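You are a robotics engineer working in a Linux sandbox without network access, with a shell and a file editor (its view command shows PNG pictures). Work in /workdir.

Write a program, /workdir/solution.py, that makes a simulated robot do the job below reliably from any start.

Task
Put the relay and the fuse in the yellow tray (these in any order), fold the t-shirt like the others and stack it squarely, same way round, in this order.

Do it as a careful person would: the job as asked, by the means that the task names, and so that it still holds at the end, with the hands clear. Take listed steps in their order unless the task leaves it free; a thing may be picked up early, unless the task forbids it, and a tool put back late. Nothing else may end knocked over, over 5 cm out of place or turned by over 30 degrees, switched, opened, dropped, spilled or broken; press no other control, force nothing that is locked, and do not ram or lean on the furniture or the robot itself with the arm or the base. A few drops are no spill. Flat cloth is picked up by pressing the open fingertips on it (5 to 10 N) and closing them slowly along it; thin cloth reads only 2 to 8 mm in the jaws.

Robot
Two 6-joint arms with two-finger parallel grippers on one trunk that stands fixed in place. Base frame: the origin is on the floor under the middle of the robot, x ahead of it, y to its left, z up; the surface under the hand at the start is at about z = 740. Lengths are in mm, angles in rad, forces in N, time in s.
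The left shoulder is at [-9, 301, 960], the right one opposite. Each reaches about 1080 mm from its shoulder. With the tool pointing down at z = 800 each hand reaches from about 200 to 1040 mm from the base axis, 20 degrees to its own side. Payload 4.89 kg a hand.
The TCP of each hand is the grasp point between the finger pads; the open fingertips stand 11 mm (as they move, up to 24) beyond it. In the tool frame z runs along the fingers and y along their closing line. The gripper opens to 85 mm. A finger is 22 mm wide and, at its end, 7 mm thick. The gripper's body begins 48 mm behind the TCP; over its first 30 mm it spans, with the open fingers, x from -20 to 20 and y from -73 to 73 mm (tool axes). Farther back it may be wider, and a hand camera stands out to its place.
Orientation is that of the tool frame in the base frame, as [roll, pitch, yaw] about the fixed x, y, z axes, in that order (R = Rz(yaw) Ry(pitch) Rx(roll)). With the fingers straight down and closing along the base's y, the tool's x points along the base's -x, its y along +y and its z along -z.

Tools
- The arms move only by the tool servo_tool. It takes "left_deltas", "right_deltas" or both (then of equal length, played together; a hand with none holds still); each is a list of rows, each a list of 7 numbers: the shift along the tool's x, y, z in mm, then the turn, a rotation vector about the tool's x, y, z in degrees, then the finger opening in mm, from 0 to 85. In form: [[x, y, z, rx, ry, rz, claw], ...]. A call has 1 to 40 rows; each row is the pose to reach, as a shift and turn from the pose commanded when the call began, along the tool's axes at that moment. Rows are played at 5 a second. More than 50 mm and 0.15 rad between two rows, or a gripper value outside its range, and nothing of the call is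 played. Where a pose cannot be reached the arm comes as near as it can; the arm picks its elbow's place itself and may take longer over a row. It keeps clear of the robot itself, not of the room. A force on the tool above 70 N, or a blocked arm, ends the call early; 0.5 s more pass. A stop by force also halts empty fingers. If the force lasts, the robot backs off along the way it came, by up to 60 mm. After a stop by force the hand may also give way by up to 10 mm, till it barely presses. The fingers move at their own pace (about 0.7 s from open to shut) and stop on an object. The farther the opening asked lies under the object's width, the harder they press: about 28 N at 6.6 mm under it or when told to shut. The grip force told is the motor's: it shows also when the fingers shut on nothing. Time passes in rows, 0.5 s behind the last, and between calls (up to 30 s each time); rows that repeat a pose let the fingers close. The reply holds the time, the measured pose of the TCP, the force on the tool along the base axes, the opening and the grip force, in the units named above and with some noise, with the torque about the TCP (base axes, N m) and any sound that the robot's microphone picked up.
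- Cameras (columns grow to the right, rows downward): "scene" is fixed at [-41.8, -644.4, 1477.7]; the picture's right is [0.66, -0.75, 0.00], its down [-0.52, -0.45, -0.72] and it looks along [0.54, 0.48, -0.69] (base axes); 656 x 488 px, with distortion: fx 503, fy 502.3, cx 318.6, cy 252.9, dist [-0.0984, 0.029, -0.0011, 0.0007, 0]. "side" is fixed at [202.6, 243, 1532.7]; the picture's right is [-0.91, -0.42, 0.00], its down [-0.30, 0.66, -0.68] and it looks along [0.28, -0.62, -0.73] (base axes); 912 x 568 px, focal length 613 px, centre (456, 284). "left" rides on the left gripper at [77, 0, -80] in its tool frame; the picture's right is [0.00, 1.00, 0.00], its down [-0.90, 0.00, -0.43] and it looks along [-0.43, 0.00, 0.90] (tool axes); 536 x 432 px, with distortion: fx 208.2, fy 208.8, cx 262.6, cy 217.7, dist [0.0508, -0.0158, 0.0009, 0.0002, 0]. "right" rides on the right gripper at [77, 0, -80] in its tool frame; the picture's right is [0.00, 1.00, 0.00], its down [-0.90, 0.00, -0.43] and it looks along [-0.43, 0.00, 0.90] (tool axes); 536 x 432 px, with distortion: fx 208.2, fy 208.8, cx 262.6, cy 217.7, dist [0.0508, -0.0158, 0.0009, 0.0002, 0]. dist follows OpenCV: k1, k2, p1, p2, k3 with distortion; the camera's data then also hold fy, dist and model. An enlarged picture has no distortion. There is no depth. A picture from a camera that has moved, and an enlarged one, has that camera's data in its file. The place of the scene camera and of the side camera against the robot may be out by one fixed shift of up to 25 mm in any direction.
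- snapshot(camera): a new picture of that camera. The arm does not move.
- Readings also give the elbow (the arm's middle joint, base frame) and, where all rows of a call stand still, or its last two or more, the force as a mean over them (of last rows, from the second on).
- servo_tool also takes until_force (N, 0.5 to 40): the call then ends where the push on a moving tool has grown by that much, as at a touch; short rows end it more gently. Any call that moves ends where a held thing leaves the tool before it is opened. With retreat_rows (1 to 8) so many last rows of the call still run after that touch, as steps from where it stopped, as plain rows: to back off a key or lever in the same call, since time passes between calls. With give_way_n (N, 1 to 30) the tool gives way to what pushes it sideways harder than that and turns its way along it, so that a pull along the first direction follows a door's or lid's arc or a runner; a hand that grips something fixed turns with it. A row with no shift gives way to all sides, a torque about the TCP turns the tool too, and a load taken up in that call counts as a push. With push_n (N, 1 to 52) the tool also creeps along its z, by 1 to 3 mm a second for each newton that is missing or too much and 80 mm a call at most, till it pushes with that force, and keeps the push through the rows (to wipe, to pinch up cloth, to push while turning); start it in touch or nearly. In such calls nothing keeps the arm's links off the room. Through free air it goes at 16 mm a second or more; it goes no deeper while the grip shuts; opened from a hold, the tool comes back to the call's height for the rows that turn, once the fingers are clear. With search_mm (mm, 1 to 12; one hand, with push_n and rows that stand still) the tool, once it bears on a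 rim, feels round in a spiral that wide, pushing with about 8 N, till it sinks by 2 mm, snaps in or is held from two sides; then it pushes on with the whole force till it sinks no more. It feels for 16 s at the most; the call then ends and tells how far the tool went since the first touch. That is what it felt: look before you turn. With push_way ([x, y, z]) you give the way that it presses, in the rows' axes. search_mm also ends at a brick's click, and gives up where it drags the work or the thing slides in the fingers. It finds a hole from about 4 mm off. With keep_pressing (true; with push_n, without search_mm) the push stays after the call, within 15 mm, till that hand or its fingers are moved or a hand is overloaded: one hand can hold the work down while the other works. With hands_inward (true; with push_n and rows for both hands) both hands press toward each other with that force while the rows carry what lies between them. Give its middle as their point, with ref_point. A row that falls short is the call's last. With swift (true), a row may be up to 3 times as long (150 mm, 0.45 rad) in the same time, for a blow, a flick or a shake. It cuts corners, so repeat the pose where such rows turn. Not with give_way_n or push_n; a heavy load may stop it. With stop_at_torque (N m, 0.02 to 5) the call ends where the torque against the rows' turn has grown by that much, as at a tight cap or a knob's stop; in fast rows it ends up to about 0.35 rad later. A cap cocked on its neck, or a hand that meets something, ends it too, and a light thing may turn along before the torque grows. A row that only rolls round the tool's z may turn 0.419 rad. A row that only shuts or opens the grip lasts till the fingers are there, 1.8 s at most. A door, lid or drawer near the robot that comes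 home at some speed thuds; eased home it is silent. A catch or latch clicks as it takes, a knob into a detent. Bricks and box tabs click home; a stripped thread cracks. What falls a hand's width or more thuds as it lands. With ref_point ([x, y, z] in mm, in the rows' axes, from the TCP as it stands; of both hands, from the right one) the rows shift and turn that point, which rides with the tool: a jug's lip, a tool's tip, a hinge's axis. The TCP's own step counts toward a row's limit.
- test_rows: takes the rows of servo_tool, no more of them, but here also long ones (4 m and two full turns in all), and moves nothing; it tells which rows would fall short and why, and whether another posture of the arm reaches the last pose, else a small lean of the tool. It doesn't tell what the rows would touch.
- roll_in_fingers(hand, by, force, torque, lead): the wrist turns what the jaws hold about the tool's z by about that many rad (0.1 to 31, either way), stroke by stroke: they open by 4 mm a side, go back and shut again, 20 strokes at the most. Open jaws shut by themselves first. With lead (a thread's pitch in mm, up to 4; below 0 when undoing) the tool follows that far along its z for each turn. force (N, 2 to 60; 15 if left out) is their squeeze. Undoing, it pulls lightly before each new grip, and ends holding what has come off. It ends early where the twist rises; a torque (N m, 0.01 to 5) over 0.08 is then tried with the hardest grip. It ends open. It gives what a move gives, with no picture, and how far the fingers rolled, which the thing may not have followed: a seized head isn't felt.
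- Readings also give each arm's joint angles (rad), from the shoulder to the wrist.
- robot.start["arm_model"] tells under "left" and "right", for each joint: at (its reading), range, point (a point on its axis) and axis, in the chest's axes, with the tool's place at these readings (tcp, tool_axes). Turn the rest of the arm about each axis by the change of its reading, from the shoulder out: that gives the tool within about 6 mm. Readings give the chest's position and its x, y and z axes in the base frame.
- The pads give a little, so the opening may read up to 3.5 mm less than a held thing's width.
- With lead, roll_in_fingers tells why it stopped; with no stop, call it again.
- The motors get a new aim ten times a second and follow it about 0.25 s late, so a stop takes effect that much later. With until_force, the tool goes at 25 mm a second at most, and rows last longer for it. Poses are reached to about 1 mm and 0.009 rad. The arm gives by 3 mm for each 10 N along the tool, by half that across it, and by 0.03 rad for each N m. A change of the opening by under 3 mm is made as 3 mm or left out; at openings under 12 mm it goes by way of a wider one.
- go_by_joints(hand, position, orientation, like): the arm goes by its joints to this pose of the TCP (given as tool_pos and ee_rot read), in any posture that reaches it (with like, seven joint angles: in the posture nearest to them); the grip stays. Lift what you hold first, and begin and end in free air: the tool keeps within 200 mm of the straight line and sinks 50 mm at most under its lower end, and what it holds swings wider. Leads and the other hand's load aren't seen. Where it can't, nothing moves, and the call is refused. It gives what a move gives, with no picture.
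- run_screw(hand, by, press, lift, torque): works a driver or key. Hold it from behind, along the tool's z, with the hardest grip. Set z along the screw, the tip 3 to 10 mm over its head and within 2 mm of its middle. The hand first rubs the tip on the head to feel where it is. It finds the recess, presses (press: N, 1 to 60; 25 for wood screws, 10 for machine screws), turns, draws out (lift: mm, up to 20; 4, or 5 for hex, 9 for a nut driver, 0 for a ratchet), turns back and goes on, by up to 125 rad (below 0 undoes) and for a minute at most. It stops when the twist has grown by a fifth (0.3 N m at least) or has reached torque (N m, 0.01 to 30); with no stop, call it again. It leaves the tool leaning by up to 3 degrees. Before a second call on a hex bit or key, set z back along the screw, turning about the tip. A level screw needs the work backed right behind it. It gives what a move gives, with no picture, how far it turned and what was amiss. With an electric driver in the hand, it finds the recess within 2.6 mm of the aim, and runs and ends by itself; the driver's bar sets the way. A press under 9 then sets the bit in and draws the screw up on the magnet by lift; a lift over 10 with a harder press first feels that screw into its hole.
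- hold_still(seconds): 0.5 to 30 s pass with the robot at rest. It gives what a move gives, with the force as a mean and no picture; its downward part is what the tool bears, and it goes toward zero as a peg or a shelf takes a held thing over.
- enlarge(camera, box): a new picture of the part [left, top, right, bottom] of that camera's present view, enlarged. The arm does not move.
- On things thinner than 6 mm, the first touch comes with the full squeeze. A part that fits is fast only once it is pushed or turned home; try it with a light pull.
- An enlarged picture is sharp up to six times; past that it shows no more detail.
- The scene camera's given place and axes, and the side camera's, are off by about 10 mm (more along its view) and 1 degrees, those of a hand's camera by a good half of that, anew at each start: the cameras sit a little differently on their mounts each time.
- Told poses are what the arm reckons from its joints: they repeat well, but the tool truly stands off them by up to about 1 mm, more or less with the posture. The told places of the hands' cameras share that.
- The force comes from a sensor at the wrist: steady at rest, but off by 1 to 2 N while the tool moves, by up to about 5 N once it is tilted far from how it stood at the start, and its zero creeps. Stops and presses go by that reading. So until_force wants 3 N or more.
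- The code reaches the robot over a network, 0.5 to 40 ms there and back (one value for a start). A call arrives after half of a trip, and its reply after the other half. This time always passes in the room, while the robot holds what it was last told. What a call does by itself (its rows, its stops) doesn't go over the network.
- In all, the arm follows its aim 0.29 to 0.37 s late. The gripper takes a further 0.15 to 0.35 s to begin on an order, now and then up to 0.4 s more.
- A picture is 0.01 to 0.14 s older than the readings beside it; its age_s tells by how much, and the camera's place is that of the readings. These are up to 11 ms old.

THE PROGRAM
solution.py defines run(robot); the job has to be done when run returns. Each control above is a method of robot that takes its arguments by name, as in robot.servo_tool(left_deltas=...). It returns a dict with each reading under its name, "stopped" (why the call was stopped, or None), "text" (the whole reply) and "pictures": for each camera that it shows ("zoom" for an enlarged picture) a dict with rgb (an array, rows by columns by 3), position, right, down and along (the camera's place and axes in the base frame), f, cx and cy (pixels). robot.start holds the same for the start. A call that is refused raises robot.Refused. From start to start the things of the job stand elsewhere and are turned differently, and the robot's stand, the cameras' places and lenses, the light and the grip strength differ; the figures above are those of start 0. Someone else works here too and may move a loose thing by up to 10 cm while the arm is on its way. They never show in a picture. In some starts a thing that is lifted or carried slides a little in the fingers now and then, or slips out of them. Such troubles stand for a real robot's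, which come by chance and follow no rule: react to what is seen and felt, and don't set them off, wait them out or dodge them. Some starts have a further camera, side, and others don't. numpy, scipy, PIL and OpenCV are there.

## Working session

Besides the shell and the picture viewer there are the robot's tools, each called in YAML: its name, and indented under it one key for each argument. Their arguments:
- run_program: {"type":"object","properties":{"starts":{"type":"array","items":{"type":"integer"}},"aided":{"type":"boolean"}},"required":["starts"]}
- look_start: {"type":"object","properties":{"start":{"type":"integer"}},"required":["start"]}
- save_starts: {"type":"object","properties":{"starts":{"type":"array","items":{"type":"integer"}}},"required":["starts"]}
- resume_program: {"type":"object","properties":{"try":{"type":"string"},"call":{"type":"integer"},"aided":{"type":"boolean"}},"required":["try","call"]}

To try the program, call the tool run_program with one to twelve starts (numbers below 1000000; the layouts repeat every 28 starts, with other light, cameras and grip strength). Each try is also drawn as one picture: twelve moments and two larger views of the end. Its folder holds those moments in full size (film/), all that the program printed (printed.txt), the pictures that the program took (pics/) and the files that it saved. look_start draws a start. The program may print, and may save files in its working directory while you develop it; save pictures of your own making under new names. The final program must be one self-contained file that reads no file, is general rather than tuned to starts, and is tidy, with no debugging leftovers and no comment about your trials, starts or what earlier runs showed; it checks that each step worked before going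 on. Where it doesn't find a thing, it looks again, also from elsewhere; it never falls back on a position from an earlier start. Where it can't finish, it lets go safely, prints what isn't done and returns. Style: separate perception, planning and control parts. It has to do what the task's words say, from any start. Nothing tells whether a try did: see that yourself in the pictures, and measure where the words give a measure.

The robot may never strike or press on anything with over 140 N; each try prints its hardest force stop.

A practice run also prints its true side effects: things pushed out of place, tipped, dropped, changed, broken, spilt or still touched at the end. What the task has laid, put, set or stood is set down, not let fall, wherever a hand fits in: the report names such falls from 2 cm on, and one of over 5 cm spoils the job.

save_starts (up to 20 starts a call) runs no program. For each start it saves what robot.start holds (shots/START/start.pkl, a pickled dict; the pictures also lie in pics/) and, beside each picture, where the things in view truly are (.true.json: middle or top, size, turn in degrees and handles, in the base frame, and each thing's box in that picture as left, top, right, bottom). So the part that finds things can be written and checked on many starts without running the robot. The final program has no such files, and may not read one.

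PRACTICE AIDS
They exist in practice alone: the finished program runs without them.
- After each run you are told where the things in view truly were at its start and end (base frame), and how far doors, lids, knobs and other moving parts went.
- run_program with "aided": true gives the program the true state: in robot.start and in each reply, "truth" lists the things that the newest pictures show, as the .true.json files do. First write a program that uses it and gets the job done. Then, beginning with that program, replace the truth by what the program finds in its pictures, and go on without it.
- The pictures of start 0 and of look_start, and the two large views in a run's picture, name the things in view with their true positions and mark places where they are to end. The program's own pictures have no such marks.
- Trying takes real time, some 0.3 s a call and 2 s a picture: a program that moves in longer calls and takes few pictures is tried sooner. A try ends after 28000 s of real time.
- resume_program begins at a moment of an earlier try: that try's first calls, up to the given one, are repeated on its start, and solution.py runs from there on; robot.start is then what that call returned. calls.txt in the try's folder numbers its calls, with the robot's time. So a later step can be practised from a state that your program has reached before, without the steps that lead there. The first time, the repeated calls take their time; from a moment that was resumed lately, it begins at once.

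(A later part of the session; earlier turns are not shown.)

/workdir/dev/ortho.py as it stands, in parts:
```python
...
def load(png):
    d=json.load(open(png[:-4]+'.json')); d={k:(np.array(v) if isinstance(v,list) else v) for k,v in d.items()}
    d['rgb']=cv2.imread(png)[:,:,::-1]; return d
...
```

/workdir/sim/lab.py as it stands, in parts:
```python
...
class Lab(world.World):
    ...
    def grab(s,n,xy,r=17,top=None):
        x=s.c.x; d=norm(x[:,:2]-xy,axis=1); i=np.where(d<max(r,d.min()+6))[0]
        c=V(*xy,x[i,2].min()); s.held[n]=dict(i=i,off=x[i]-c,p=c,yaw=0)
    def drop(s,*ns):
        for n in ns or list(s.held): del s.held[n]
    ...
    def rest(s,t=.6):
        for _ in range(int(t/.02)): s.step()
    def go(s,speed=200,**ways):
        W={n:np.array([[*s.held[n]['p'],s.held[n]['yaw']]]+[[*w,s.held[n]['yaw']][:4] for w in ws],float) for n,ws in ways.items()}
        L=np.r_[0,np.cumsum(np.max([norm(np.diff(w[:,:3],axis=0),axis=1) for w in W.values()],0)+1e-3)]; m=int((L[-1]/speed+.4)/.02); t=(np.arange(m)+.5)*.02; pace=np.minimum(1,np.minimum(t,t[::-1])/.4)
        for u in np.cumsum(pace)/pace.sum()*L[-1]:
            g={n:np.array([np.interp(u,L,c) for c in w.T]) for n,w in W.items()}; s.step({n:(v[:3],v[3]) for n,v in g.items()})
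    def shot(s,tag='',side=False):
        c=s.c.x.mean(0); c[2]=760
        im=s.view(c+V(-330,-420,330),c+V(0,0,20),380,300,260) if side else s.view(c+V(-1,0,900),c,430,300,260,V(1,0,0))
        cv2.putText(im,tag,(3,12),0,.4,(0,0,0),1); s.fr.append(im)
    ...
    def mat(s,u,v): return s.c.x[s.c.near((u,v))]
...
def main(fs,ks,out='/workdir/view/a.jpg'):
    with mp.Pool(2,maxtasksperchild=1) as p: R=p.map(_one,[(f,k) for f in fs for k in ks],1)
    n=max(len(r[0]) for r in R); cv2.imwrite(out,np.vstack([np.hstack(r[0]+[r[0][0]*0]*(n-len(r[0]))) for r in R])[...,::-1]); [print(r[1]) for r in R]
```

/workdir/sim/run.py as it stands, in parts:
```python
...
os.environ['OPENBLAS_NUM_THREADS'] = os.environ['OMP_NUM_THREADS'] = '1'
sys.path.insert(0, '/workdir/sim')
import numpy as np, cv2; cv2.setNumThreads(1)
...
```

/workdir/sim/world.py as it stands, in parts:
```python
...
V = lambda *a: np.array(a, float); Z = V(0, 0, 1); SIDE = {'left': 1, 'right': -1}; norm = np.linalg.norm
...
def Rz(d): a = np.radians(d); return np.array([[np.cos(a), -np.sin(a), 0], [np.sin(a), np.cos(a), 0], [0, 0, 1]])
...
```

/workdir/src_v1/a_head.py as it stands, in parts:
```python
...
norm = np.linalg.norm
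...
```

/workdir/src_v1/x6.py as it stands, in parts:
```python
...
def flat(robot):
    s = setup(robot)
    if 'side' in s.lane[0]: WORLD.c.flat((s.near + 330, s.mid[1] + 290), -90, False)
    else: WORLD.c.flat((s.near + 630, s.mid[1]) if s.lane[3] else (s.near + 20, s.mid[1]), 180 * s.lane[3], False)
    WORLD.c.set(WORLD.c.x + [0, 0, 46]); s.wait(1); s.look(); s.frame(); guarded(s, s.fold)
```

View /tmp/a.jpg

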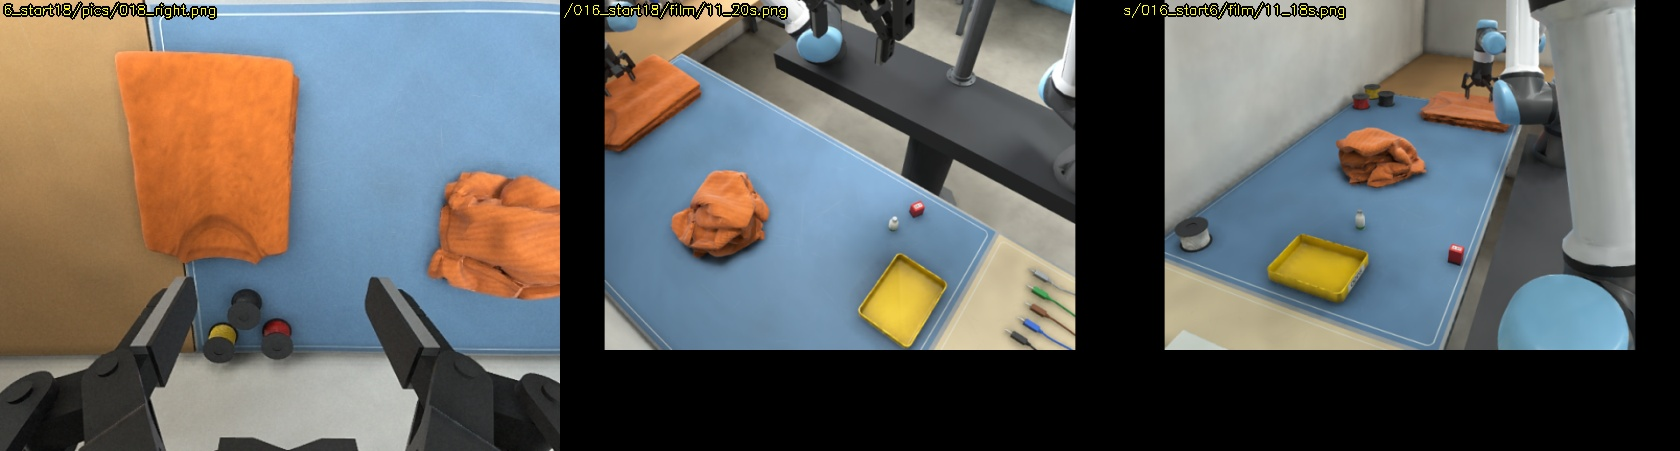

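```bash
cd /workdir; ls sim; cat sim/lab.py; sed -n 1,200p sim/cloth.py | cut -c1-260; grep -n "def find_pile" -A32 src/b_see.py; python3 -c "
import json; L=json.load(open('sim/layouts.json')); print(L['0'] if isinstance(L,dict) else L[0])"
```

```text
cloth.py
heap0.npy
heap1.npy
heap2.npy
heap3.npy
heap4.npy
jit.py
lab.py
layouts.json
mkheap.py
mkheap2.py
mklay.py
run.py
t0.py
t1.py
tf.py
tr.py
tx.py
world.py
"""cloth-level experiments with ideal pinches"""
import os; os.environ['OPENBLAS_NUM_THREADS']='1'
import numpy as np, cv2, world, cloth as C, multiprocessing as mp
from world import V, Rz, norm, Z
cv2.setNumThreads(1)
class Lab(world.World):
    def __init__(s, **k):
        super().__init__(6, None, heap=-1, **k); s.pile=[450,-680,0]; C.box(1,(450,-680,729),(372,286,100),0,12,k.get('mu',.6)*1.2); s.held={}; s.fr=[]
        for h in s.h.values(): h.p=V(300,np.sign(h.p[1])*700,1300)
        for t in s.things.values(): t['p'][:2]=s.tray[:2]
    def meshes(s,skip=None):
        h,s.h=s.h,{}; M=super().meshes(); s.h=h; return M
    def grab(s,n,xy,r=17,top=None):
        x=s.c.x; d=norm(x[:,:2]-xy,axis=1); i=np.where(d<max(r,d.min()+6))[0]
        c=V(*xy,x[i,2].min()); s.held[n]=dict(i=i,off=x[i]-c,p=c,yaw=0)
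    def drop(s,*ns):
        for n in ns or list(s.held): del s.held[n]
    def step(s,goal={}):
        k=0
        for n,h in s.held.items():
            p,yaw=goal.get(n,(h['p'],h['yaw'])); a=h['off']@Rz(h['yaw']).T+h['p']; b=h['off']@Rz(yaw).T+p
            for j,i in enumerate(h['i']): C.AI[k]=(i,(i+1)%s.c.n,(i+2)%s.c.n); C.AB[k,:3]=1,0,0; C.AP[k,:3]=a[j]-C.ORIGIN; C.AV[k,:3]=(b[j]-a[j])/.02; k+=1
            h['p'],h['yaw']=p,yaw
        C.N[C.NA]=k; C.N[C.NS]=0; C.step20ms()
    def rest(s,t=.6):
        for _ in range(int(t/.02)): s.step()
    def go(s,speed=200,**ways):
        W={n:np.array([[*s.held[n]['p'],s.held[n]['yaw']]]+[[*w,s.held[n]['yaw']][:4] for w in ws],float) for n,ws in ways.items()}
        L=np.r_[0,np.cumsum(np.max([norm(np.diff(w[:,:3],axis=0),axis=1) for w in W.values()],0)+1e-3)]; m=int((L[-1]/speed+.4)/.02); t=(np.arange(m)+.5)*.02; pace=np.minimum(1,np.minimum(t,t[::-1])/.4)
        for u in np.cumsum(pace)/pace.sum()*L[-1]:
            g={n:np.array([np.interp(u,L,c) for c in w.T]) for n,w in W.items()}; s.step({n:(v[:3],v[3]) for n,v in g.items()})
    def shot(s,tag='',side=False):
        c=s.c.x.mean(0); c[2]=760
        im=s.view(c+V(-330,-420,330),c+V(0,0,20),380,300,260) if side else s.view(c+V(-1,0,900),c,430,300,260,V(1,0,0))
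        cv2.putText(im,tag,(3,12),0,.4,(0,0,0),1); s.fr.append(im)
    def packet(s,cen,yaw,up=True,half=140,chest=366):
        u,v=s.c.uv.T; z=-s.c.lay*1.4
        def fold(a,z,at,r):
            t=(a-at+r)/r; rr=r-z; th=np.clip(t,0,np.pi)
            return np.where(t<0,a,at-r+rr*np.sin(th)-np.maximum(t-np.pi,0)*r),np.where(t<0,z,r-rr*np.cos(th))
        u1,z1=fold(u,z,half,4); u2,z2=fold(-u,z,half,7); u=np.where(u>0,u1,-u2); z=np.where(s.c.uv[:,0]>0,z1,z2)
        L=s.c.pat['length']; v,z=fold(L-v,z,chest,20); v=chest/2-v
        p=np.c_[v,u,z] if not up else np.c_[v,-u,43-z]
        s.c.set(p@Rz(yaw).T+V(*cen,745)); s.rest(1.2)
    def mat(s,u,v): return s.c.x[s.c.near((u,v))]
    def corner(s,dx,dy,yaw=0):
        x=s.c.x; return x[np.argmax(x[:,:2]@(Rz(yaw)@V(dx,dy,0))[:2]),:2]
def _one(a):
    f,k=a; s=Lab(**k); f(s); s.rest(); v=s.verdict(); s.shot(f.__name__); s.shot(str(v['edges']),True); return s.fr,f"{f.__name__} {k} {[(a,v[a]) for a in ('edges','top','fill','front','neck')]}"
def main(fs,ks,out='/workdir/view/a.jpg'):
    with mp.Pool(2,maxtasksperchild=1) as p: R=p.map(_one,[(f,k) for f in fs for k in ks],1)
    n=max(len(r[0]) for r in R); cv2.imwrite(out,np.vstack([np.hstack(r[0]+[r[0][0]*0]*(n-len(r[0]))) for r in R])[...,::-1]); [print(r[1]) for r in R]
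import numpy as np
from jit import Jit
J = Jit(); MV, MT, MC = 3000, 6000, 60000
P = J.array('P', 'v', MV); Q = J.array('Q', 'v', MV); U = J.array('U', 'v', MV); FB = J.array('FB', 'v', MV); RP = J.array('RP', 'v', MV)
E = J.array('E', 'i', 3 * MT, 2); EL = J.array('EL', 'f', 3 * MT, 3)
BI = J.array('BI', 'i', 3 * MT, 4); BK = J.array('BK', 'v', 3 * MT)
T = J.array('T', 'i', MT, 3); CI = J.array('CI', 'i', MC, 4); CS = J.array('CS', 'f', MC)
HEAD = J.array('HEAD', 'i', 32768); NXT = J.array('NXT', 'i', MV); CELL = J.array('CELL', 'i', MV)
SP = J.array('SP', 'v', 64); SV = J.array('SV', 'v', 64); SR = J.array('SR', 'f', 64); SI = J.array('SI', 'i', 4000, 4); SB = J.array('SB', 'v', 4000)
AI = J.array('AI', 'i', 200, 3); AB = J.array('AB', 'v', 200); AP = J.array('AP', 'v', 200); AV = J.array('AV', 'v', 200); AF = J.array('AF', 'v', 200)
BX = J.array('BX', 'v', 6, 5); BT = J.array('BT', 'i', 6); NEAR = J.array('NEAR', 'i', MV)
N = J.array('N', 'i', 16); F = J.array('F', 'f', 16)
DT = 0.0004
J.const.update(NV=0, NE=1, NB=2, NT=3, NC=4, NS=5, NSC=6, NA=7, NBX=8, DT=DT, H=2.6, MUC=0, DRAG=1, TAU=2, VMAX=3, QD=4)
NV, NE, NB, NT, NC, NS, NSC, NA, NBX = range(9); MUC, DRAG, TAU, VMAX, QD = range(5)
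@J.macro
def key(i, j, k): return (i & 31) + ((j & 31) << 5) + ((k & 31) << 10)
@J.kernel
def broad():
    vm = 0.0
    for i in range(N[NV]): HEAD[CELL[i]] = -1
    for i in range(N[NV]):
        p = P[i] * 0.03125
        k = key(int(X(p)), int(Y(p)), int(Z(p)))
        CELL[i] = k; NXT[i] = HEAD[k]; HEAD[k] = i
        vm = max(vm, dot(U[i], U[i]))
    F[VMAX] = sqrt(vm)
    mg = (min(sqrt(vm), 1500.0) * 0.004 + 4.0) * vec(1, 1, 1)
    n = 0; m = 0
    for t in range(N[NT]):
        a = T[t, 0]; b = T[t, 1]; c = T[t, 2]
        pa = P[a]; pb = P[b]; pc = P[c]
        lo = min(min(pa, pb), pc) - mg; hi = max(max(pa, pb), pc) + mg
        e1 = pb - pa; e2 = pc - pa; nn = cross(e1, e2); ia = rcp(dot(nn, nn) + 0.001); nu = nn * sqrt(ia)
        g1 = cross(e2, nn) * ia; g2 = cross(nn, e1) * ia; ut = (U[a] + U[b] + U[c]) * 0.3333
        for i in range(int(X(lo) * 0.03125), int(X(hi) * 0.03125) + 1):
            for j in range(int(Y(lo) * 0.03125), int(Y(hi) * 0.03125) + 1):
                for k in range(int(Z(lo) * 0.03125), int(Z(hi) * 0.03125) + 1):
                    w = HEAD[key(i, j, k)]
                    while w >= 0:
                        v = w; w = NXT[w]
                        p = P[v]; o = max(lo - p, p - hi) ; o = max(o, 0.0)
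                        if dot(o, o) > 0.0 or v == a or v == b or v == c: continue
                        r = p - pa; d = dot(r, nu); ur = U[v] - ut
                        if abs(d) > H + 1.0 + abs(dot(ur, nu)) * 0.006: continue
                        b1 = dot(r, g1); b2 = dot(r, g2)
                        if min(min(b1, b2), 1.0 - b1 - b2) < -0.06 - sqrt(dot(ur, ur)) * 0.0002: continue
                        if n < 59000:
                            CI[n, 0] = v; CI[n, 1] = a; CI[n, 2] = b; CI[n, 3] = c
                            CS[n] = 1.0
                            if d < 0.0: CS[n] = -1.0
                            n += 1
        for s in range(N[NS]):
            r = SP[s] - pa; rr = SR[s] + 45.0
            if dot(r, r) > rr * rr: continue
            b1 = dot(r, g1); b2 = dot(r, g2); b0 = 1.0 - b1 - b2
            if b1 < 0.0: b1 = 0.0; b2 = min(max(dot(r, e2) / dot(e2, e2), 0.0), 1.0)
            elif b2 < 0.0: b2 = 0.0; b1 = min(max(dot(r, e1) / dot(e1, e1), 0.0), 1.0)
            elif b0 < 0.0:
                o = e2 - e1; b2 = min(max(dot(r - e1, o) / dot(o, o), 0.0), 1.0); b1 = 1.0 - b2
            o = r - e1 * b1 - e2 * b2; rr = SR[s] + 4.0
            if dot(o, o) < rr * rr and m < 3990 and NEAR[a] + NEAR[b] + NEAR[c] == 0:
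                SI[m, 0] = s; SI[m, 1] = a; SI[m, 2] = b; SI[m, 3] = c
                SB[m] = vec(1, 0, 0) * (1.0 - b1 - b2) + vec(0, 1, 0) * b1 + vec(0, 0, 1) * b2; m += 1
    N[NC] = n; N[NSC] = m
@J.kernel
def forces():
    tau = F[TAU]
    for i in range(N[NV]):
        RP[i] = P[i] + U[i] * tau
        FB[i] = vec(0, 0, -9810) - U[i] * F[DRAG]
    for i in range(N[NB]):
        a = BI[i, 0]; b = BI[i, 1]; c = BI[i, 2]; d = BI[i, 3]; k = BK[i]
        pa = RP[a]; cv = (RP[b] - pa) * Y(k) + (RP[c] - pa) * Z(k) + (RP[d] - pa) * W(k)
        FB[a] -= cv * X(k); FB[b] -= cv * Y(k); FB[c] -= cv * Z(k); FB[d] -= cv * W(k)
@J.kernel
def sub():
    for i in range(N[NV]):
        p = P[i]; Q[i] = p; P[i] = p + (U[i] + FB[i] * DT) * DT
    for i in range(N[NS]): SP[i] += SV[i] * DT
    for i in range(N[NE]):
        a = E[i, 0]; b = E[i, 1]; pa = P[a]; pb = P[b]; d = pb - pa
        s = 1.0 - EL[i, 0] / sqrt(dot(d, d) + 0.0001)
        d = d * (max(s, 0.0) * EL[i, 1] + min(s, 0.0) * EL[i, 2]); P[a] = pa + d; P[b] = pb - d
    for i in range(N[NA]):
        a = AI[i, 0]; b = AI[i, 1]; c = AI[i, 2]; w = AB[i]; AP[i] += AV[i] * DT
        d = (AP[i] - P[a] * X(w) - P[b] * Y(w) - P[c] * Z(w)) * 0.5 / dot(w, w)
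        P[a] += d * X(w); P[b] += d * Y(w); P[c] += d * Z(w); AF[i] += d
    for i in range(N[NSC]):
        k = SI[i, 0]; a = SI[i, 1]; b = SI[i, 2]; c = SI[i, 3]; w = SB[i]
        p = P[a] * X(w) + P[b] * Y(w) + P[c] * Z(w); d = p - SP[k]; l = sqrt(dot(d, d) + 0.0001); pen = min(SR[k] - l, 0.3)
        if pen <= 0.0: continue
        n = d / l; r = p - Q[a] * X(w) - Q[b] * Y(w) - Q[c] * Z(w) - SV[k] * DT; r -= n * dot(r, n)
        d = (n * pen - r * min(1.0, 0.4 * pen * rsqrt(dot(r, r) + 1e-12))) * 0.5 / dot(w, w)
        P[a] += d * X(w); P[b] += d * Y(w); P[c] += d * Z(w)
    mu = F[MUC]
    for i in range(N[NC]):
        v = CI[i, 0]; a = CI[i, 1]; b = CI[i, 2]; c = CI[i, 3]
        pa = P[a]; pb = P[b]; pc = P[c]; p = P[v]; e1 = pb - pa; e2 = pc - pa; nn = cross(e1, e2); il = rsqrt(dot(nn, nn) + 0.001)
        r = p - pa; n = nn * il * CS[i]; pen = H - dot(r, n)
        if pen <= 0.0: continue
        il = il * il; b1 = dot(r, cross(e2, nn)) * il; b2 = dot(r, cross(nn, e1)) * il; b0 = 1.0 - b1 - b2
        if min(min(b0, b1), b2) < -0.03: continue
        pen = min(pen, 0.05)
        r = p - Q[v] - (pa - Q[a]) * b0 - (pb - Q[b]) * b1 - (pc - Q[c]) * b2; r -= n * dot(r, n)
        d = (n * pen - r * min(1.0, mu * pen * rsqrt(dot(r, r) + 1e-14))) * rcp(1.0 + b0 * b0 + b1 * b1 + b2 * b2)
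        P[v] = p + d; P[a] = pa - d * b0; P[b] = pb - d * b1; P[c] = pc - d * b2
    for k in range(N[NBX]):
        cen = BX[k, 0]; ax = BX[k, 1]; ay = BX[k, 2]; hs = BX[k, 3]; rad = X(BX[k, 4]); mu = Y(BX[k, 4]); top = Z(cen) + Z(hs) + rad
        for i in range(N[NV]):
            p = P[i]
            if Z(p) > top: continue
            r = p - cen; x = dot(r, ax); y = dot(r, ay)
            d = r - ax * min(max(x, -X(hs)), X(hs)) - ay * min(max(y, -Y(hs)), Y(hs)) - vec(0, 0, 1) * min(max(Z(r), -Z(hs)), Z(hs))
            l = sqrt(dot(d, d) + 1e-12); pen = rad - l
            if pen <= 0.0: continue
            n = d / l; r = p - Q[i]; r -= n * dot(r, n); BT[k] += 1
            P[i] = p + n * pen - r * min(1.0, mu * pen * rsqrt(dot(r, r) + 1e-14))
    for i in range(N[NV]): U[i] = (P[i] - Q[i]) * (1.0 / DT)
@J.kernel
def step20ms():
    for i in range(5):
        broad()
        for j in range(5):
            forces()
            for k in range(2): sub()
ORIGIN = np.array([600., -250., 740.])
PATTERN = dict(w=238., length=660., shoulder=590., pit=380., tip=(371., 489.), low=(286., 363.), neck=85., drop=(85., 22.))
def pattern(h=25., w=230., length=600., shoulder=570., pit=385., tip=None, low=None, neck=85., drop=(75., 20.)):
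    """two panels sewn along sides, sleeves and shoulders; returns uv, layer(+1 front,-1 back,0 seam), tris, tri layer"""
    nu = 2 * round(w / h); n1 = round(pit / h); n2 = round((shoulder - pit) / h); ns = max(2, round((tip[0] - w) / h * 1.1))
    ids = {}; uv = []; lay = []; tris = []; tl = []; quads = []
    us = np.linspace(-w, w, nu + 1); neck = abs(us[np.argmin(abs(us - neck))])
    for L in (1, -1):
        def vid(i, j):
            a = abs(i - nu // 2) - nu // 2; sg = np.sign(i - nu // 2); t = (j - n1) / n2
            if a <= 0:
                u = us[i]; top = length - (abs(u) - neck) / (w - neck) * (length - shoulder) if abs(u) >= neck else length - drop[L < 0] * np.sqrt(1 - (u / neck) ** 2) ** 1.3
                p = (u, j / n1 * pit if j <= n1 else pit + t * (top - pit)); seam = (a == 0 and j <= n1) or (j == n1 + n2 and abs(u) >= neck - 1e-6)
            else:
                q = (1 - a / ns) * np.array([w, pit + t * (shoulder - pit)]) + a / ns * ((1 - t) * np.array(low) + t * np.array(tip)); p = (sg * q[0], q[1]); seam = j in (n1, n1 + n2)
            k = (i, j, 0 if seam else L)
            if k not in ids: ids[k] = len(uv); uv.append(p); lay.append(k[2])
            return ids[k]
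        for i in range(-ns, nu + ns):
            for j in range(0 if 0 <= i < nu else n1, n1 + n2):
                a, b, c, d = vid(i, j), vid(i + 1, j), vid(i + 1, j + 1), vid(i, j + 1); quads.append((a, b, c, d))
                tt = [(a, b, c), (a, c, d)] if (i + j) % 2 else [(a, b, d), (b, c, d)]
                if any(all(lay[x] == 0 for x in t) for t in tt): tt = [(a, b, d), (b, c, d)] if (i + j) % 2 else [(a, b, c), (a, c, d)]
                tris += tt; tl += [L, L]
    return np.array(uv), np.array(lay), np.array(tris), np.array(tl), np.array(quads)
class Cloth:
    def __init__(s, Lg=22., shear=.05, comp=.1, mu_c=.5, drag=.7, tau=.0015, h=25., pat=None):
        s.pat = pat or PATTERN
        s.uv, s.lay, s.tri, s.tl, quads = pattern(h, **s.pat); n = s.n = len(s.uv); uv = s.uv
        side = {tuple(sorted((q[i], q[(i + 1) % 4]))) for q in quads for i in range(4)}
        em = {}
        for t, L in zip(s.tri, s.tl):
            for i in range(3): em.setdefault(tuple(sorted((t[i], t[(i + 1) % 3]))), []).append((t[(i + 2) % 3], L))
        ed = list(em); np.random.RandomState(0).shuffle(ed); e = np.array(ed); st = np.array([k in side for k in ed])
        E[:len(e)] = e; EL[:len(e), 0] = np.linalg.norm(uv[e[:, 0]] - uv[e[:, 1]], axis=1); EL[:len(e), 1] = np.where(st, .5, .5 * shear); EL[:len(e), 2] = np.where(st, .5 * comp, .5 * min(comp, shear))
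        cr = lambda a, b: abs(a[0] * b[1] - a[1] * b[0]); cot = lambda a, b: a @ b / cr(a, b)
        area = sum(cr(uv[t[1]] - uv[t[0]], uv[t[2]] - uv[t[0]]) / 2 for t in s.tri); nb = 0
        for (a, b) in ed:
            o = em[a, b]
            if len(o) != 2 or o[0][1] != o[1][1]: continue
            c, d = o[0][0], o[1][0]; e0 = uv[b] - uv[a]; e1, e2, e3, e4 = uv[c] - uv[a], uv[d] - uv[a], uv[c] - uv[b], uv[d] - uv[b]
            c1, c2, c3, c4 = cot(e0, e1), cot(e0, e2), cot(-e0, e3), cot(-e0, e4); A = (cr(e0, e1) + cr(e0, e2)) / 2
            BI[nb] = a, b, c, d; BK[nb] = np.array([c3 + c4, c1 + c2, -c1 - c3, -c2 - c4]) * np.sqrt(9810 * Lg ** 3 / (area / n) / A); BK[nb] *= min(1, 290 / np.linalg.norm(BK[nb])); nb += 1
        T[:len(s.tri)] = s.tri; N[:] = 0; N[NV], N[NE], N[NB], N[NT] = n, len(e), nb, len(s.tri); HEAD[:] = -1; CELL[:] = 0; NEAR[:] = 0
        F[MUC], F[DRAG], F[TAU] = mu_c, drag, tau; U[:] = 0; P[:] = 0
        near = lambda p, L=None: int(np.argmin(np.linalg.norm(uv - p, axis=1) + (0 if L is None else 1e3 * (s.lay != L))))
        w, tip = s.pat['w'], s.pat['tip']; s.near = near
        s.corners = [near((-w, 0)), near((w, 0)), near((-tip[0], tip[1])), near(tip)]; s.neck = near((0, 2000), -1); s.neck = near((0, s.pat['length']), -1)
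    @property
    def x(s): return P[:s.n, :3] + ORIGIN
    def set(s, x): P[:s.n, :3] = x - ORIGIN; U[:] = 0
    def flat(s, hem, yaw, up=True):
        a = np.radians(yaw); v = np.array([np.cos(a), np.sin(a), 0]); sg = 1 if up else -1; u = sg * np.array([v[1], -v[0], 0])
        s.set(np.array([*hem, 743.5]) + s.uv[:, :1] * u + s.uv[:, 1:] * v + np.outer(s.lay * sg * 1.4, [0, 0, 1]))
def box(k, cen, size, yaw, rad, mu):
    a = np.radians(yaw); BX[k] = 0; BX[k, 0, :3] = np.array(cen) - ORIGIN; BX[k, 1, :2] = np.cos(a), np.sin(a); BX[k, 2, :2] = -np.sin(a), np.cos(a)
    BX[k, 3, :3] = np.array(size) / 2 - rad; BX[k, 4, :2] = rad + 1.3, mu; N[NBX] = max(N[NBX], k + 1)
RV = J.array('RV', 'v', 12000); RA = J.array('RA', 'v', 12000); RB = J.array('RB', 'v', 12000); RT = J.array('RT', 'i', 20000, 3); RN = J.array('RN', 'i', 4)
ZB = J.array('ZB', 'f', 600000); IA = J.array('IA', 'v', 600000); IB = J.array('IB', 'v', 600000)
@J.kernel
def raster():
    w = RN[1]
    for t in range(RN[0]):
        a = RT[t, 0]; b = RT[t, 1]; c = RT[t, 2]; pa = RV[a]; pb = RV[b]; pc = RV[c]
        lo = min(min(pa, pb), pc); hi = max(max(pa, pb), pc); e1 = pb - pa; e2 = pc - pa; det = X(e1) * Y(e2) - X(e2) * Y(e1)
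        if Z(lo) <= 0.0 or abs(det) < 1e-6: continue
        det = 1.0 / det
        for y in range(max(int(Y(lo)), 0), min(int(Y(hi)) + 1, RN[2])):
            for x in range(max(int(X(lo)), 0), min(int(X(hi)) + 1, w)):
                dx = x - X(pa); dy = y - Y(pa); b1 = (dx * Y(e2) - dy * X(e2)) * det; b2 = (dy * X(e1) - dx * Y(e1)) * det; b0 = 1.0 - b1 - b2
                if min(min(b0, b1), b2) < -1e-4: continue
                b0 *= Z(pa); b1 *= Z(pb); b2 *= Z(pc); z = b0 + b1 + b2; k = y * w + x
                if z > ZB[k]:
                    ZB[k] = z; IA[k] = (RA[a] * b0 + RA[b] * b1 + RA[c] * b2) / z; IB[k] = (RB[a] * b0 + RB[b] * b1 + RB[c] * b2) / z
216:def find_pile(views, mat):
217-    """The folded shirts: the rectangle that has cloth inside and mat around it."""
218-    chart = Chart(mat.centre - vec(mat.length, mat.width) / 2 - 60, mat.centre + vec(mat.length, mat.width) / 2 + 60, 3.0)
219-    kinds = [v.kinds(chart.xy, PILE_TOP) for v in views]
220-    bare = np.any([k == MAT for k in kinds], 0)
221-    cloth = np.any([k == CLOTH for k in kinds], 0) & ~bare & (mat.outside(chart.xy) < 20)
222-    depth = ndimage.distance_transform_edt(cloth) * chart.step
223-    if depth.max() < 0.4 * PACKET[1]:
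224-        return None
225-    field = cv2.GaussianBlur(cloth.astype('f4') - bare, (0, 0), 2.0)
226-
227-    def misfit(p):
228-        points, normals = along_outline(Patch(p[:2], p[2], *PACKET).corners(), 12.0)
229-        return (chart.read(field, points + 7 * normals, cv2.INTER_LINEAR)
230-                - chart.read(field, points - 7 * normals, cv2.INTER_LINEAR)).mean()
231-
232-    seeds = chart.xy[depth > 0.85 * depth.max()]
233-    tries = [np.r_[xy, a] for xy in seeds[::len(seeds) // 25 + 1] for a in range(-90, 90, 10)]
234-    best = min((polish(misfit, p, vec(10, 10, 3)) for p in sorted(tries, key=misfit)[:4]), key=misfit)
235-    return Patch(best[:2], best[2], *PACKET) if misfit(best) < -0.8 else None
{'near': 240, 'y0': -45, 'tray': [538.7072143554688, -43.494468688964844, -89.87828560173512], 'relay': [383.0, -77.0, -53.0], 'fuse': [370.0, -205.0, -26.0], 'heap': [533.0, -529.0], 'pile': [531.2889230023183, -853.4671485107602, 1.3454731114852345]}
```

```bash
cd /workdir/sim; cat > ty.py <<'E'
from lab import *
def tuck(s, xb, sgn, y0, y1, H=260):
    """fold line at x=xb; the panel lies toward sgn*x"""
    for n,y in (('l',y0),('r',y1)): s.grab(n,V(xb,y),15)
    def w(y,path): return [(xb+sgn*dx,y,742+z) for dx,z in path]
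    up=[(15,70),(70,175),(150,H)]
    s.go(250,l=w(y0,up),r=w(y1,up)); s.rest(.6); s.shot('up',True)
    dn=[(190,H-30),(110,140),(25,50),(0,14)]
    s.go(220,l=w(y0,dn),r=w(y1,dn)); s.drop(); s.rest(); s.shot('tuck')
def hang(s,pts,turn,c1,end,floor=742):
    c0=(pts[0]+pts[1])/2; half=norm(pts[0]-pts[1])/2; u=V(*(pts[0]-c0)/half,0)
    s.grab('l',pts[0]); s.grab('r',pts[1])
    def w(sg): return [(*c0,900,0),(*c0,floor+400,0)] and [(*(c0+sg*half*u[:2]),z,0) for z in (900,floor+400)]+[(*(c0+k*(c1-c0)+sg*half*(Rz(k*turn)@u)[:2]),floor+400,k*turn) for k in (.25,.5,.75,1)]
    s.go(250,l=w(1),r=w(-1)); s.rest(1.); s.shot('hung',True)
    def d(sg): return [(x,c1[1]+sg*half,floor+z) for x,z in ((c1[0]-15,350),((c1[0]+end)/2,190),(end+45,60),(end,22))]
    s.go(260,l=d(1),r=d(-1)); s.drop(); s.rest(); s.shot('laid')
def Y(s):
    s.c.flat((520,-520),90,True); s.rest(.5); s.shot('flat')
    tuck(s,520+140,-1,95,-505); tuck(s,520-140,1,95,-505)
    hang(s,[V(395,-228),V(645,-228)],-90,V(700,-100),330)
    x=s.c.x; x0=np.percentile(x[:,0],.5); m=x[:,0]<x0+40; a,b=np.percentile(x[m,1],[99.5,.5])
    hang(s,[V(x0+16,a-18),V(x0+16,b+18)],0,V(650,-680),450-186+16,781)
if __name__=='__main__': main([Y],[dict(Lg=20),dict(Lg=26),dict(Lg=32),dict(Lg=26,mu=.9)],'/tmp/a.jpg')
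E
sed -i "s/sys.path.insert(0, '\/workdir\/sim')/&/" run.py; grep -n "def __init__" -A6 world.py | cut -c1-220 | head -24; time python3 ty.py; python3 -c "
import cv2; a=cv2.imread('/tmp/a.jpg'); print(a.shape); cv2.imwrite('/tmp/a.jpg',cv2.resize(a,None,fx=.62,fy=.62,interpolation=cv2.INTER_AREA))"
```

```text
42:    def __init__(s, start, out=None, aided=False, mu=.6, heap=None, top_only=0., **ck):
43-        s.rng = rng = np.random.RandomState(start); k = start % 28; s.out = out; s.aided = aided; s.t = 0; s.calls = 0; s.notes = []; s.awake_t = 0; s.frames = []; s.next_frame = 0; s.top_only = top_only
44-        st = pickle.load(open(f'/workdir/shots/{k}/start.pkl', 'rb')); th = {}
45-        for f in glob.glob(f'/workdir/shots/{k}/pics/*.true.json'):
46-            for t in json.load(open(f))['things']: th.setdefault(t['name'], {}).update(t)
47-        lay = json.load(open('/workdir/sim/layouts.json'))[str(k)]; s.near, s.y0, s.pile = lay['near'], lay['y0'], lay['pile']; s.tray = lay['tray']
48-        s.things = {n: dict(p=V(*lay[n][:2], 740 + sz[2] / 2), R=Rz(lay[n][2]), size=V(*sz), held=None) for n, sz in (('relay', (28, 22, 36)), ('fuse', (22, 22, 50)))}
Y {'Lg': 20} [('edges', [13.0, 11.0, 58.0, 92.0]), ('top', 76), ('fill', 0.79), ('front', True), ('neck', [167.0, -31.0])]
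Y {'Lg': 26} [('edges', [59.0, -4.0, 63.0, 56.0]), ('top', 78), ('fill', 0.82), ('front', True), ('neck', [218.0, -34.0])]
Y {'Lg': 32} [('edges', [13.0, 26.0, 133.0, 50.0]), ('top', 80), ('fill', 0.78), ('front', True), ('neck', [170.0, 32.0])]
Y {'Lg': 26, 'mu': 0.9} [('edges', [84.0, -13.0, 89.0, 52.0]), ('top', 74), ('fill', 0.87), ('front', True), ('neck', [244.0, 71.0])]
(1040, 3300, 3)
real	0m20.154s
user	0m39.476s
sys	0m0.202s
```

View /tmp/a.jpg

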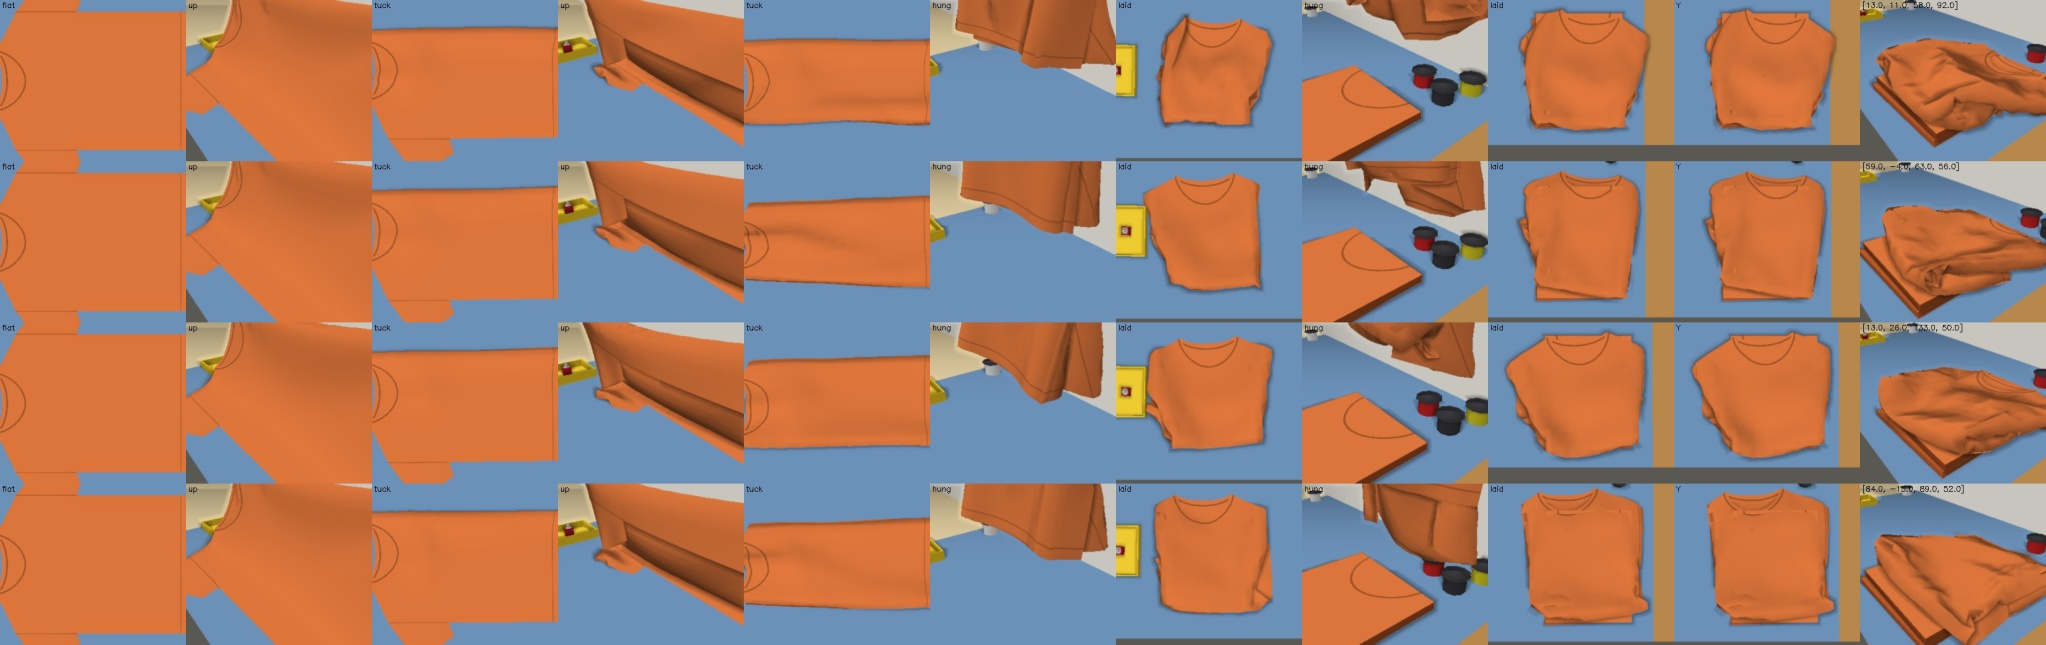

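```bash
cd /workdir/sim; cat tx.py tr.py tf.py | cut -c1-230; grep -n "def verdict" -A14 world.py | cut -c1-260
```

```text
from lab import *
import sys
Y=-200
def arc(p,q,h,z1=752):
    return [(*(p+(q-p)*(1-np.cos(a))/2),744+h*np.sin(a)+(z1-744)*a/np.pi) for a in np.linspace(0,np.pi,9)[1:]]
def carry(s,p,q,k=.7): s.grab('r',p); s.go(260,r=arc(p,q,k*norm(p-q)/2)); s.drop(); s.rest(.3)
def outer(s,a0,a1,g,x0):
    x=s.c.x; m=(x[:,0]>x0+a0)&(x[:,0]<x0+a1); return x[m][np.argmax(g*x[m,1]),:2]
def shoulders(s,b=132,a=38):
    s.c.flat((210,Y),0,True); s.rest(.2); s.grab('l',V(870-a,Y+b)); s.grab('r',V(870-a,Y-b))
    go=lambda sp,W: s.go(sp,l=[(x,Y+b,z) for x,z in W],r=[(x,Y-b,z) for x,z in W])
    go(450,[(800,1100),(840,1420)]); s.rest(.6); s.shot('',1); go(380,[(720,1290),(280,800),(215,756)]); s.drop(); s.rest(.4); s.shot(); return 215-a
def hem(s,c=25,x1=1060):
    s.c.flat((420,Y),0,True); s.rest(.2); b=222; s.grab('l',V(420+c,Y+b)); s.grab('r',V(420+c,Y-b))
    go=lambda sp,W: s.go(sp,l=[(x,Y+b,z) for x,z in W],r=[(x,Y-b,z) for x,z in W])
    go(450,[(470,1100),(270,1400)]); s.rest(.6); s.shot('',1); go(380,[(400,1270),(800,830),(870,756)]); s.drop(); s.rest(.4); s.shot(); return 870+c-660
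def flaps(s,x0,parts):
    for g in (1,-1):
        for a0,a1,f in parts:
            x=s.c.x; 
            if a1>600: m=x[:,0]>x0+a0; p=x[m][np.argmax(g*x[m,1]+x[m,0]),:2]-V(20,g*15)
            else: p=outer(s,a0,a1,g,x0)-V(0,g*15)
            if g*(p[1]-Y)>f+5: carry(s,p,V(p[0],Y+g*2*f-(p[1]-Y)))
    s.shot()
def cross(s,x0,b=118,a=38):
    s.grab('l',V(x0+a,Y+b)); s.grab('r',V(x0+a,Y-b)); R=372-a; F=x0+60
    go=lambda sp,W: s.go(sp,l=[(x,Y+b,z) for x,z in W],r=[(x,Y-b,z) for x,z in W])
    go(260,[(x0+a+30,850),(F,744+R)]); s.shot('',1); go(260,[(F+R*np.sin(t),760+(R-16)*np.cos(t)*(1-.2*np.sin(2*t))) for t in np.linspace(0,np.pi/2,8)[1:]]); s.drop(); s.rest(.4); s.pile=[F+186,Y,0]
def A(s): x0=shoulders(s); flaps(s,x0,[(560,700,130)]); cross(s,x0)
def B(s): x0=shoulders(s); flaps(s,x0,[(200,380,138),(560,700,130)]); cross(s,x0)
def H(s): x0=hem(s); flaps(s,x0,[(0,330,140),(560,700,130)]); cross(s,x0)
if __name__=='__main__': main([globals()[n] for n in sys.argv[1].split(',')],[dict(Lg=L,h=20.) for L in eval(sys.argv[2])])
from lab import *
import sys
def w2(a): return V(np.cos(np.radians(a)),np.sin(np.radians(a)))
def D(s):
    s.packet((450,-370),0); s.grab('l',V(290,-497)); s.grab('r',V(545,-497))
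    s.go(l=[(290,-505,800),(290,-560,800),(290,-600,783)],r=[(545,-505,800),(545,-560,800),(545,-600,783)]); s.drop(); s.rest(.4); s.shot()
    s.grab('r',V(450,-600)); z=s.held['r']['p'][2]; s.go(120,r=[(450,-700,z+3)]); s.shot('',1); s.go(120,r=[(450,-810,z+3)]); s.shot(''); s.drop()
def D2(s):
    s.packet((450,-370),0); s.grab('l',V(290,-497)); s.grab('r',V(545,-497))
    s.go(l=[(290,-505,800),(290,-560,800),(290,-600,783)],r=[(545,-505,800),(545,-560,800),(545,-600,783)]); s.drop(); s.rest(.4); s.shot()
    s.grab('r',V(450,-575)); z=s.held['r']['p'][2]; s.go(120,r=[(450,-700,z+3)]); s.shot('',1); s.go(120,r=[(450,-785,z+3)]); s.shot(''); s.drop()
def trailer(p0,a0,p1,a1,ell=312,k=.35,n=24):
    A,B=p0-ell*w2(a0),p1-ell*w2(a1); L=norm(B-A); c=[A,A+k*L*w2(a0),B-k*L*w2(a1)*.5,B]; out=[]
    for t in np.linspace(0,1,n)[1:]:
        P=(1-t)**3*c[0]+3*t*(1-t)**2*c[1]+3*t*t*(1-t)*c[2]+t**3*c[3]; d=(1-t)**2*(c[1]-c[0])+2*t*(1-t)*(c[2]-c[1])+t*t*(c[3]-c[2])
        a=np.degrees(np.arctan2(d[1],d[0])); a=a0+(a-a0+180)%360-180; out.append((*(P+ell*w2(a)),a-a0))
    return out
def R(s,z=800,cx=450):
    s.packet((cx,-300),90); s.shot(); p=V(cx+125,-470); s.grab('r',p); W=trailer(p,-53.6,V(450-170,-680-125),-143.6)
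    s.go(160,r=[(*p,z)]+[(x,y,z,a) for x,y,a in W[:12]]); s.shot('',1); s.go(160,r=[(x,y,z,a) for x,y,a in W[12:]]+[(*W[-1][:2],783,-90)]); s.shot('',1); s.drop()
def Rhi(s): R(s,850)
if __name__=='__main__': main([globals()[n] for n in sys.argv[1].split(',')],[dict(Lg=L,h=20.) for L in eval(sys.argv[2])])
from lab import *
import sys
def w2(a): return V(np.cos(np.radians(a)),np.sin(np.radians(a)))
X0,YH=440,-545   # axis x, hem y
def arc(p,q,h,z1=750):
    return [(*(p+(q-p)*(1-np.cos(a))/2),744+h*np.sin(a)+(z1-744)*a/np.pi) for a in np.linspace(0,np.pi,9)[1:]]
def strip(s,tipfar=True):
    s.c.flat((X0,YH),90,False); s.c.set(s.c.x+[0,0,1]); s.pile=[450,-700,0]; C.box(1,(450,-700,729),(372,286,100),0,12,.7); s.rest(.3)
    W=lambda u,v:V(X0+u,YH+v)
    for g in (-1,1):
        a=W(g*335,450); b=W(g*222,30); s.grab('l',a); s.grab('r',b); f=141
        s.go(250,l=arc(a,W(g*(2*f-335),450),150),r=arc(b,W(g*(2*f-222),30),65)); s.drop(); s.rest(.3)
    return W
def fold(s,W,turn,u=118,v=600,H=325,end=None):
    s.grab('l',W(u,v)); s.grab('r',W(-u,v)); P=W(0,110); l=[];r=[]
    def add(c,a,z): e=w2(a-90); l.append((*(c+u*e),z,a-90)); r.append((*(c-u*e),z,a-90))
    for t in np.linspace(0,1,6)[1:]: add(W(0,v-(v-390)*t*t*.9-10*t),90,744+H*np.sin(t*np.pi/2)*.97)
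    R=280
    if turn:
        for t in np.linspace(0,1,9)[1:]: add(P+V(50,90)*t+R*w2(90+turn*t),90+turn*t,744+H)
        P=P+V(50,90)
    s.go(250,l=l,r=r); s.shot('',1); l.clear(); r.clear(); a=90+turn; F=P+(R-70)*w2(a)
    for t in np.linspace(0,1,8)[1:]: add(F-w2(a)*(v-288-6)*np.sin(t*np.pi/2),a,762+(H-18)*np.cos(t*np.pi/2)*(1-.25*np.sin(t*np.pi)))
    s.go(250,l=l,r=r); s.drop(); s.rest(.4); s.shot()
def A(s): W=strip(s); s.shot(); fold(s,W,90)
def B(s): W=strip(s); s.shot(); fold(s,W,0)
def A2(s): W=strip(s); s.shot(); fold(s,W,90,u=125,v=540,H=265)
if __name__=='__main__': main([globals()[n] for n in sys.argv[1].split(',')],[dict(Lg=L,h=20.) for L in eval(sys.argv[2])])
256:    def verdict(s):
257-        q = (s.c.x - V(*s.pile[:2], 779)) @ Rz(s.pile[2]); lo, hi = q.min(0), q.max(0); e = np.r_[hi[0] - 186, -186 - lo[0], hi[1] - 143, -143 - lo[1]]
258-        m = np.zeros((400, 400), 'u1'); [cv2.fillConvexPoly(m, t, 1) for t in np.round(q[s.c.tri, :2] / 2 + 200).astype('i4')]; rect = cv2.minAreaRect(q[:, :2].astype('f4'))
259-        fr = s.c.near((0, s.c.pat['length'] - 150), 1); bk = s.c.near((0, s.c.pat['length'] - 150), -1); up = q[fr, 2] > q[bk, 2]; fill = m.sum() * 4 / (rect[1][0] * rect[1][1])
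260-        tray = [bool(abs(Rz(-s.tray[2]) @ (t['p'] - V(*s.tray[:2], 0)))[:2].max() < 70) for t in s.things.values()]
261-        ok = abs(e).max() <= 25 and abs(e[0] + e[1]) <= 25 and abs(e[2] + e[3]) <= 25 and up and q[s.c.neck, 0] > 120 and abs(q[s.c.neck, 1]) < 30 and fill > .88
262-        return dict(ok=bool(ok), edges=e.round().tolist(), top=round(hi[2]), fill=float(round(fill, 2)), front=bool(up), neck=q[s.c.neck, :2].round().tolist(), tray=tray, t=round(s.t), awake=round(s.awake_t), clear=round(s.clear))
```

```bash
cd /workdir/sim; cat > tz.py <<'E'
from lab import *
import sys
Y=-130; PC=V(560,-480); T=781
def setpile(s): s.pile=[*PC,90]; C.box(1,(*PC,729),(372,286,100),90,12,.7)
def cdrape(s,b=195,a=68,F=400):
    s.pile=[450,-800,0]; C.box(1,(450,-800,729),(372,286,100),0,12,.7)
    s.c.flat((210,Y),0,False); s.rest(.2); s.grab('l',V(870-a,Y+b),14); s.grab('r',V(870-a,Y-b),14)
    go=lambda sp,W: s.go(sp,l=[(x,Y+b,742+z) for x,z in W],r=[(x,Y-b,742+z) for x,z in W])
    L=660-a; R=362-a
    go(450,[(800,350),(F+300,L+30)]); s.rest(.6); s.shot('',1)
    go(300,[(F+285,L-15),(F+20,R+25),(F-10,R+10)]); go(260,[(F+.5*R,.6*R),(F+R-35,55),(F+R,22)]); s.drop(); s.rest(.4); s.shot()
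    x=s.c.x; print('length',np.ptp(x[:,0]).round(), 'hem',s.mat(0,0).round()); return x[:,0].min()
def path(s,ys,W,sp=240): s.go(sp,**{n:[(x,y,z) for x,z in W] for n,y in ys.items()})
def side(s,F,d,jap):
    pts=[V(F+d,Y+138),V(F+18,Y+138)]; s.grab('l',pts[0],14); s.grab('r',pts[1],14); c0=(pts[0]+pts[1])/2; half=(d-18)/2; setp=V(PC[0]+(-60 if jap else 330),PC[1]-181+(d+18)/2); H=T+540
    def w(sg): return [(*(c0+V(sg*half,-80)),900,0),(*(c0+V(sg*half,-180)),1200,0)]+[(*(c0+V(0,-180)+k*(setp-c0-V(0,-180))+sg*half*(Rz(k*90)@V(1,0,0))[:2]),H,k*90) for k in (.25,.5,.75,1)]
    s.go(300,l=w(1),r=w(-1)); setpile(s); s.rest(1.); s.shot('hung',1); ys={n:h['p'][1] for n,h in s.held.items()}; x0=PC[0]-138
    if jap:
        path(s,ys,[(PC[0]-55,T+495),(PC[0]+150,T+300)]); s.shot('',1); path(s,ys,[(x0+150,T+215),(x0+90,T+130),(x0+25,T+55),(x0+6,T+24)])
    else: path(s,ys,[(PC[0]+320,T+470),(x0+200,T+250),(x0+100,T+130),(x0+25,T+55),(x0+6,T+24)])
    s.drop(); s.rest(.4); s.shot()
    if not jap:
        xb=PC[0]+138
        for n,y in ys.items(): s.grab(n,V(xb,y),14)
        path(s,ys,[(xb-dx,T+z) for dx,z in [(15,70),(70,175),(160,250)]]); s.rest(.6); s.shot('up',1)
        path(s,ys,[(xb-dx,T+z) for dx,z in [(195,225),(110,140),(25,55),(4,24)]]); s.drop()
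def A(s): side(s,cdrape(s),275,False)
def J(s): side(s,cdrape(s),275,True)
if __name__=='__main__': main([globals()[n] for n in sys.argv[1].split(',')],[dict(Lg=L,h=20.) for L in eval(sys.argv[2])],'/tmp/a.jpg')
E
time python3 tz.py A,J "[18,24]"
```

```text
length 324.0 hem [ 664. -130.  741.]
length 322.0 hem [ 668. -131.  741.]
length 324.0 hem [ 664. -130.  741.]
length 322.0 hem [ 668. -131.  741.]
A {'Lg': 18, 'h': 20.0} [('edges', [-43.0, 2.0, 38.0, 40.0]), ('top', 47), ('fill', 0.93), ('front', False), ('neck', [115.0, 16.0])]
A {'Lg': 24, 'h': 20.0} [('edges', [-52.0, 26.0, 48.0, 7.0]), ('top', 62), ('fill', 0.86), ('front', False), ('neck', [115.0, 6.0])]
J {'Lg': 18, 'h': 20.0} [('edges', [-43.0, -6.0, 27.0, 23.0]), ('top', 63), ('fill', 0.93), ('front', False), ('neck', [122.0, -7.0])]
J {'Lg': 24, 'h': 20.0} [('edges', [-31.0, 6.0, 35.0, 36.0]), ('top', 53), ('fill', 0.9), ('front', False), ('neck', [120.0, -14.0])]
real	0m21.674s
user	0m42.114s
sys	0m0.234s
```

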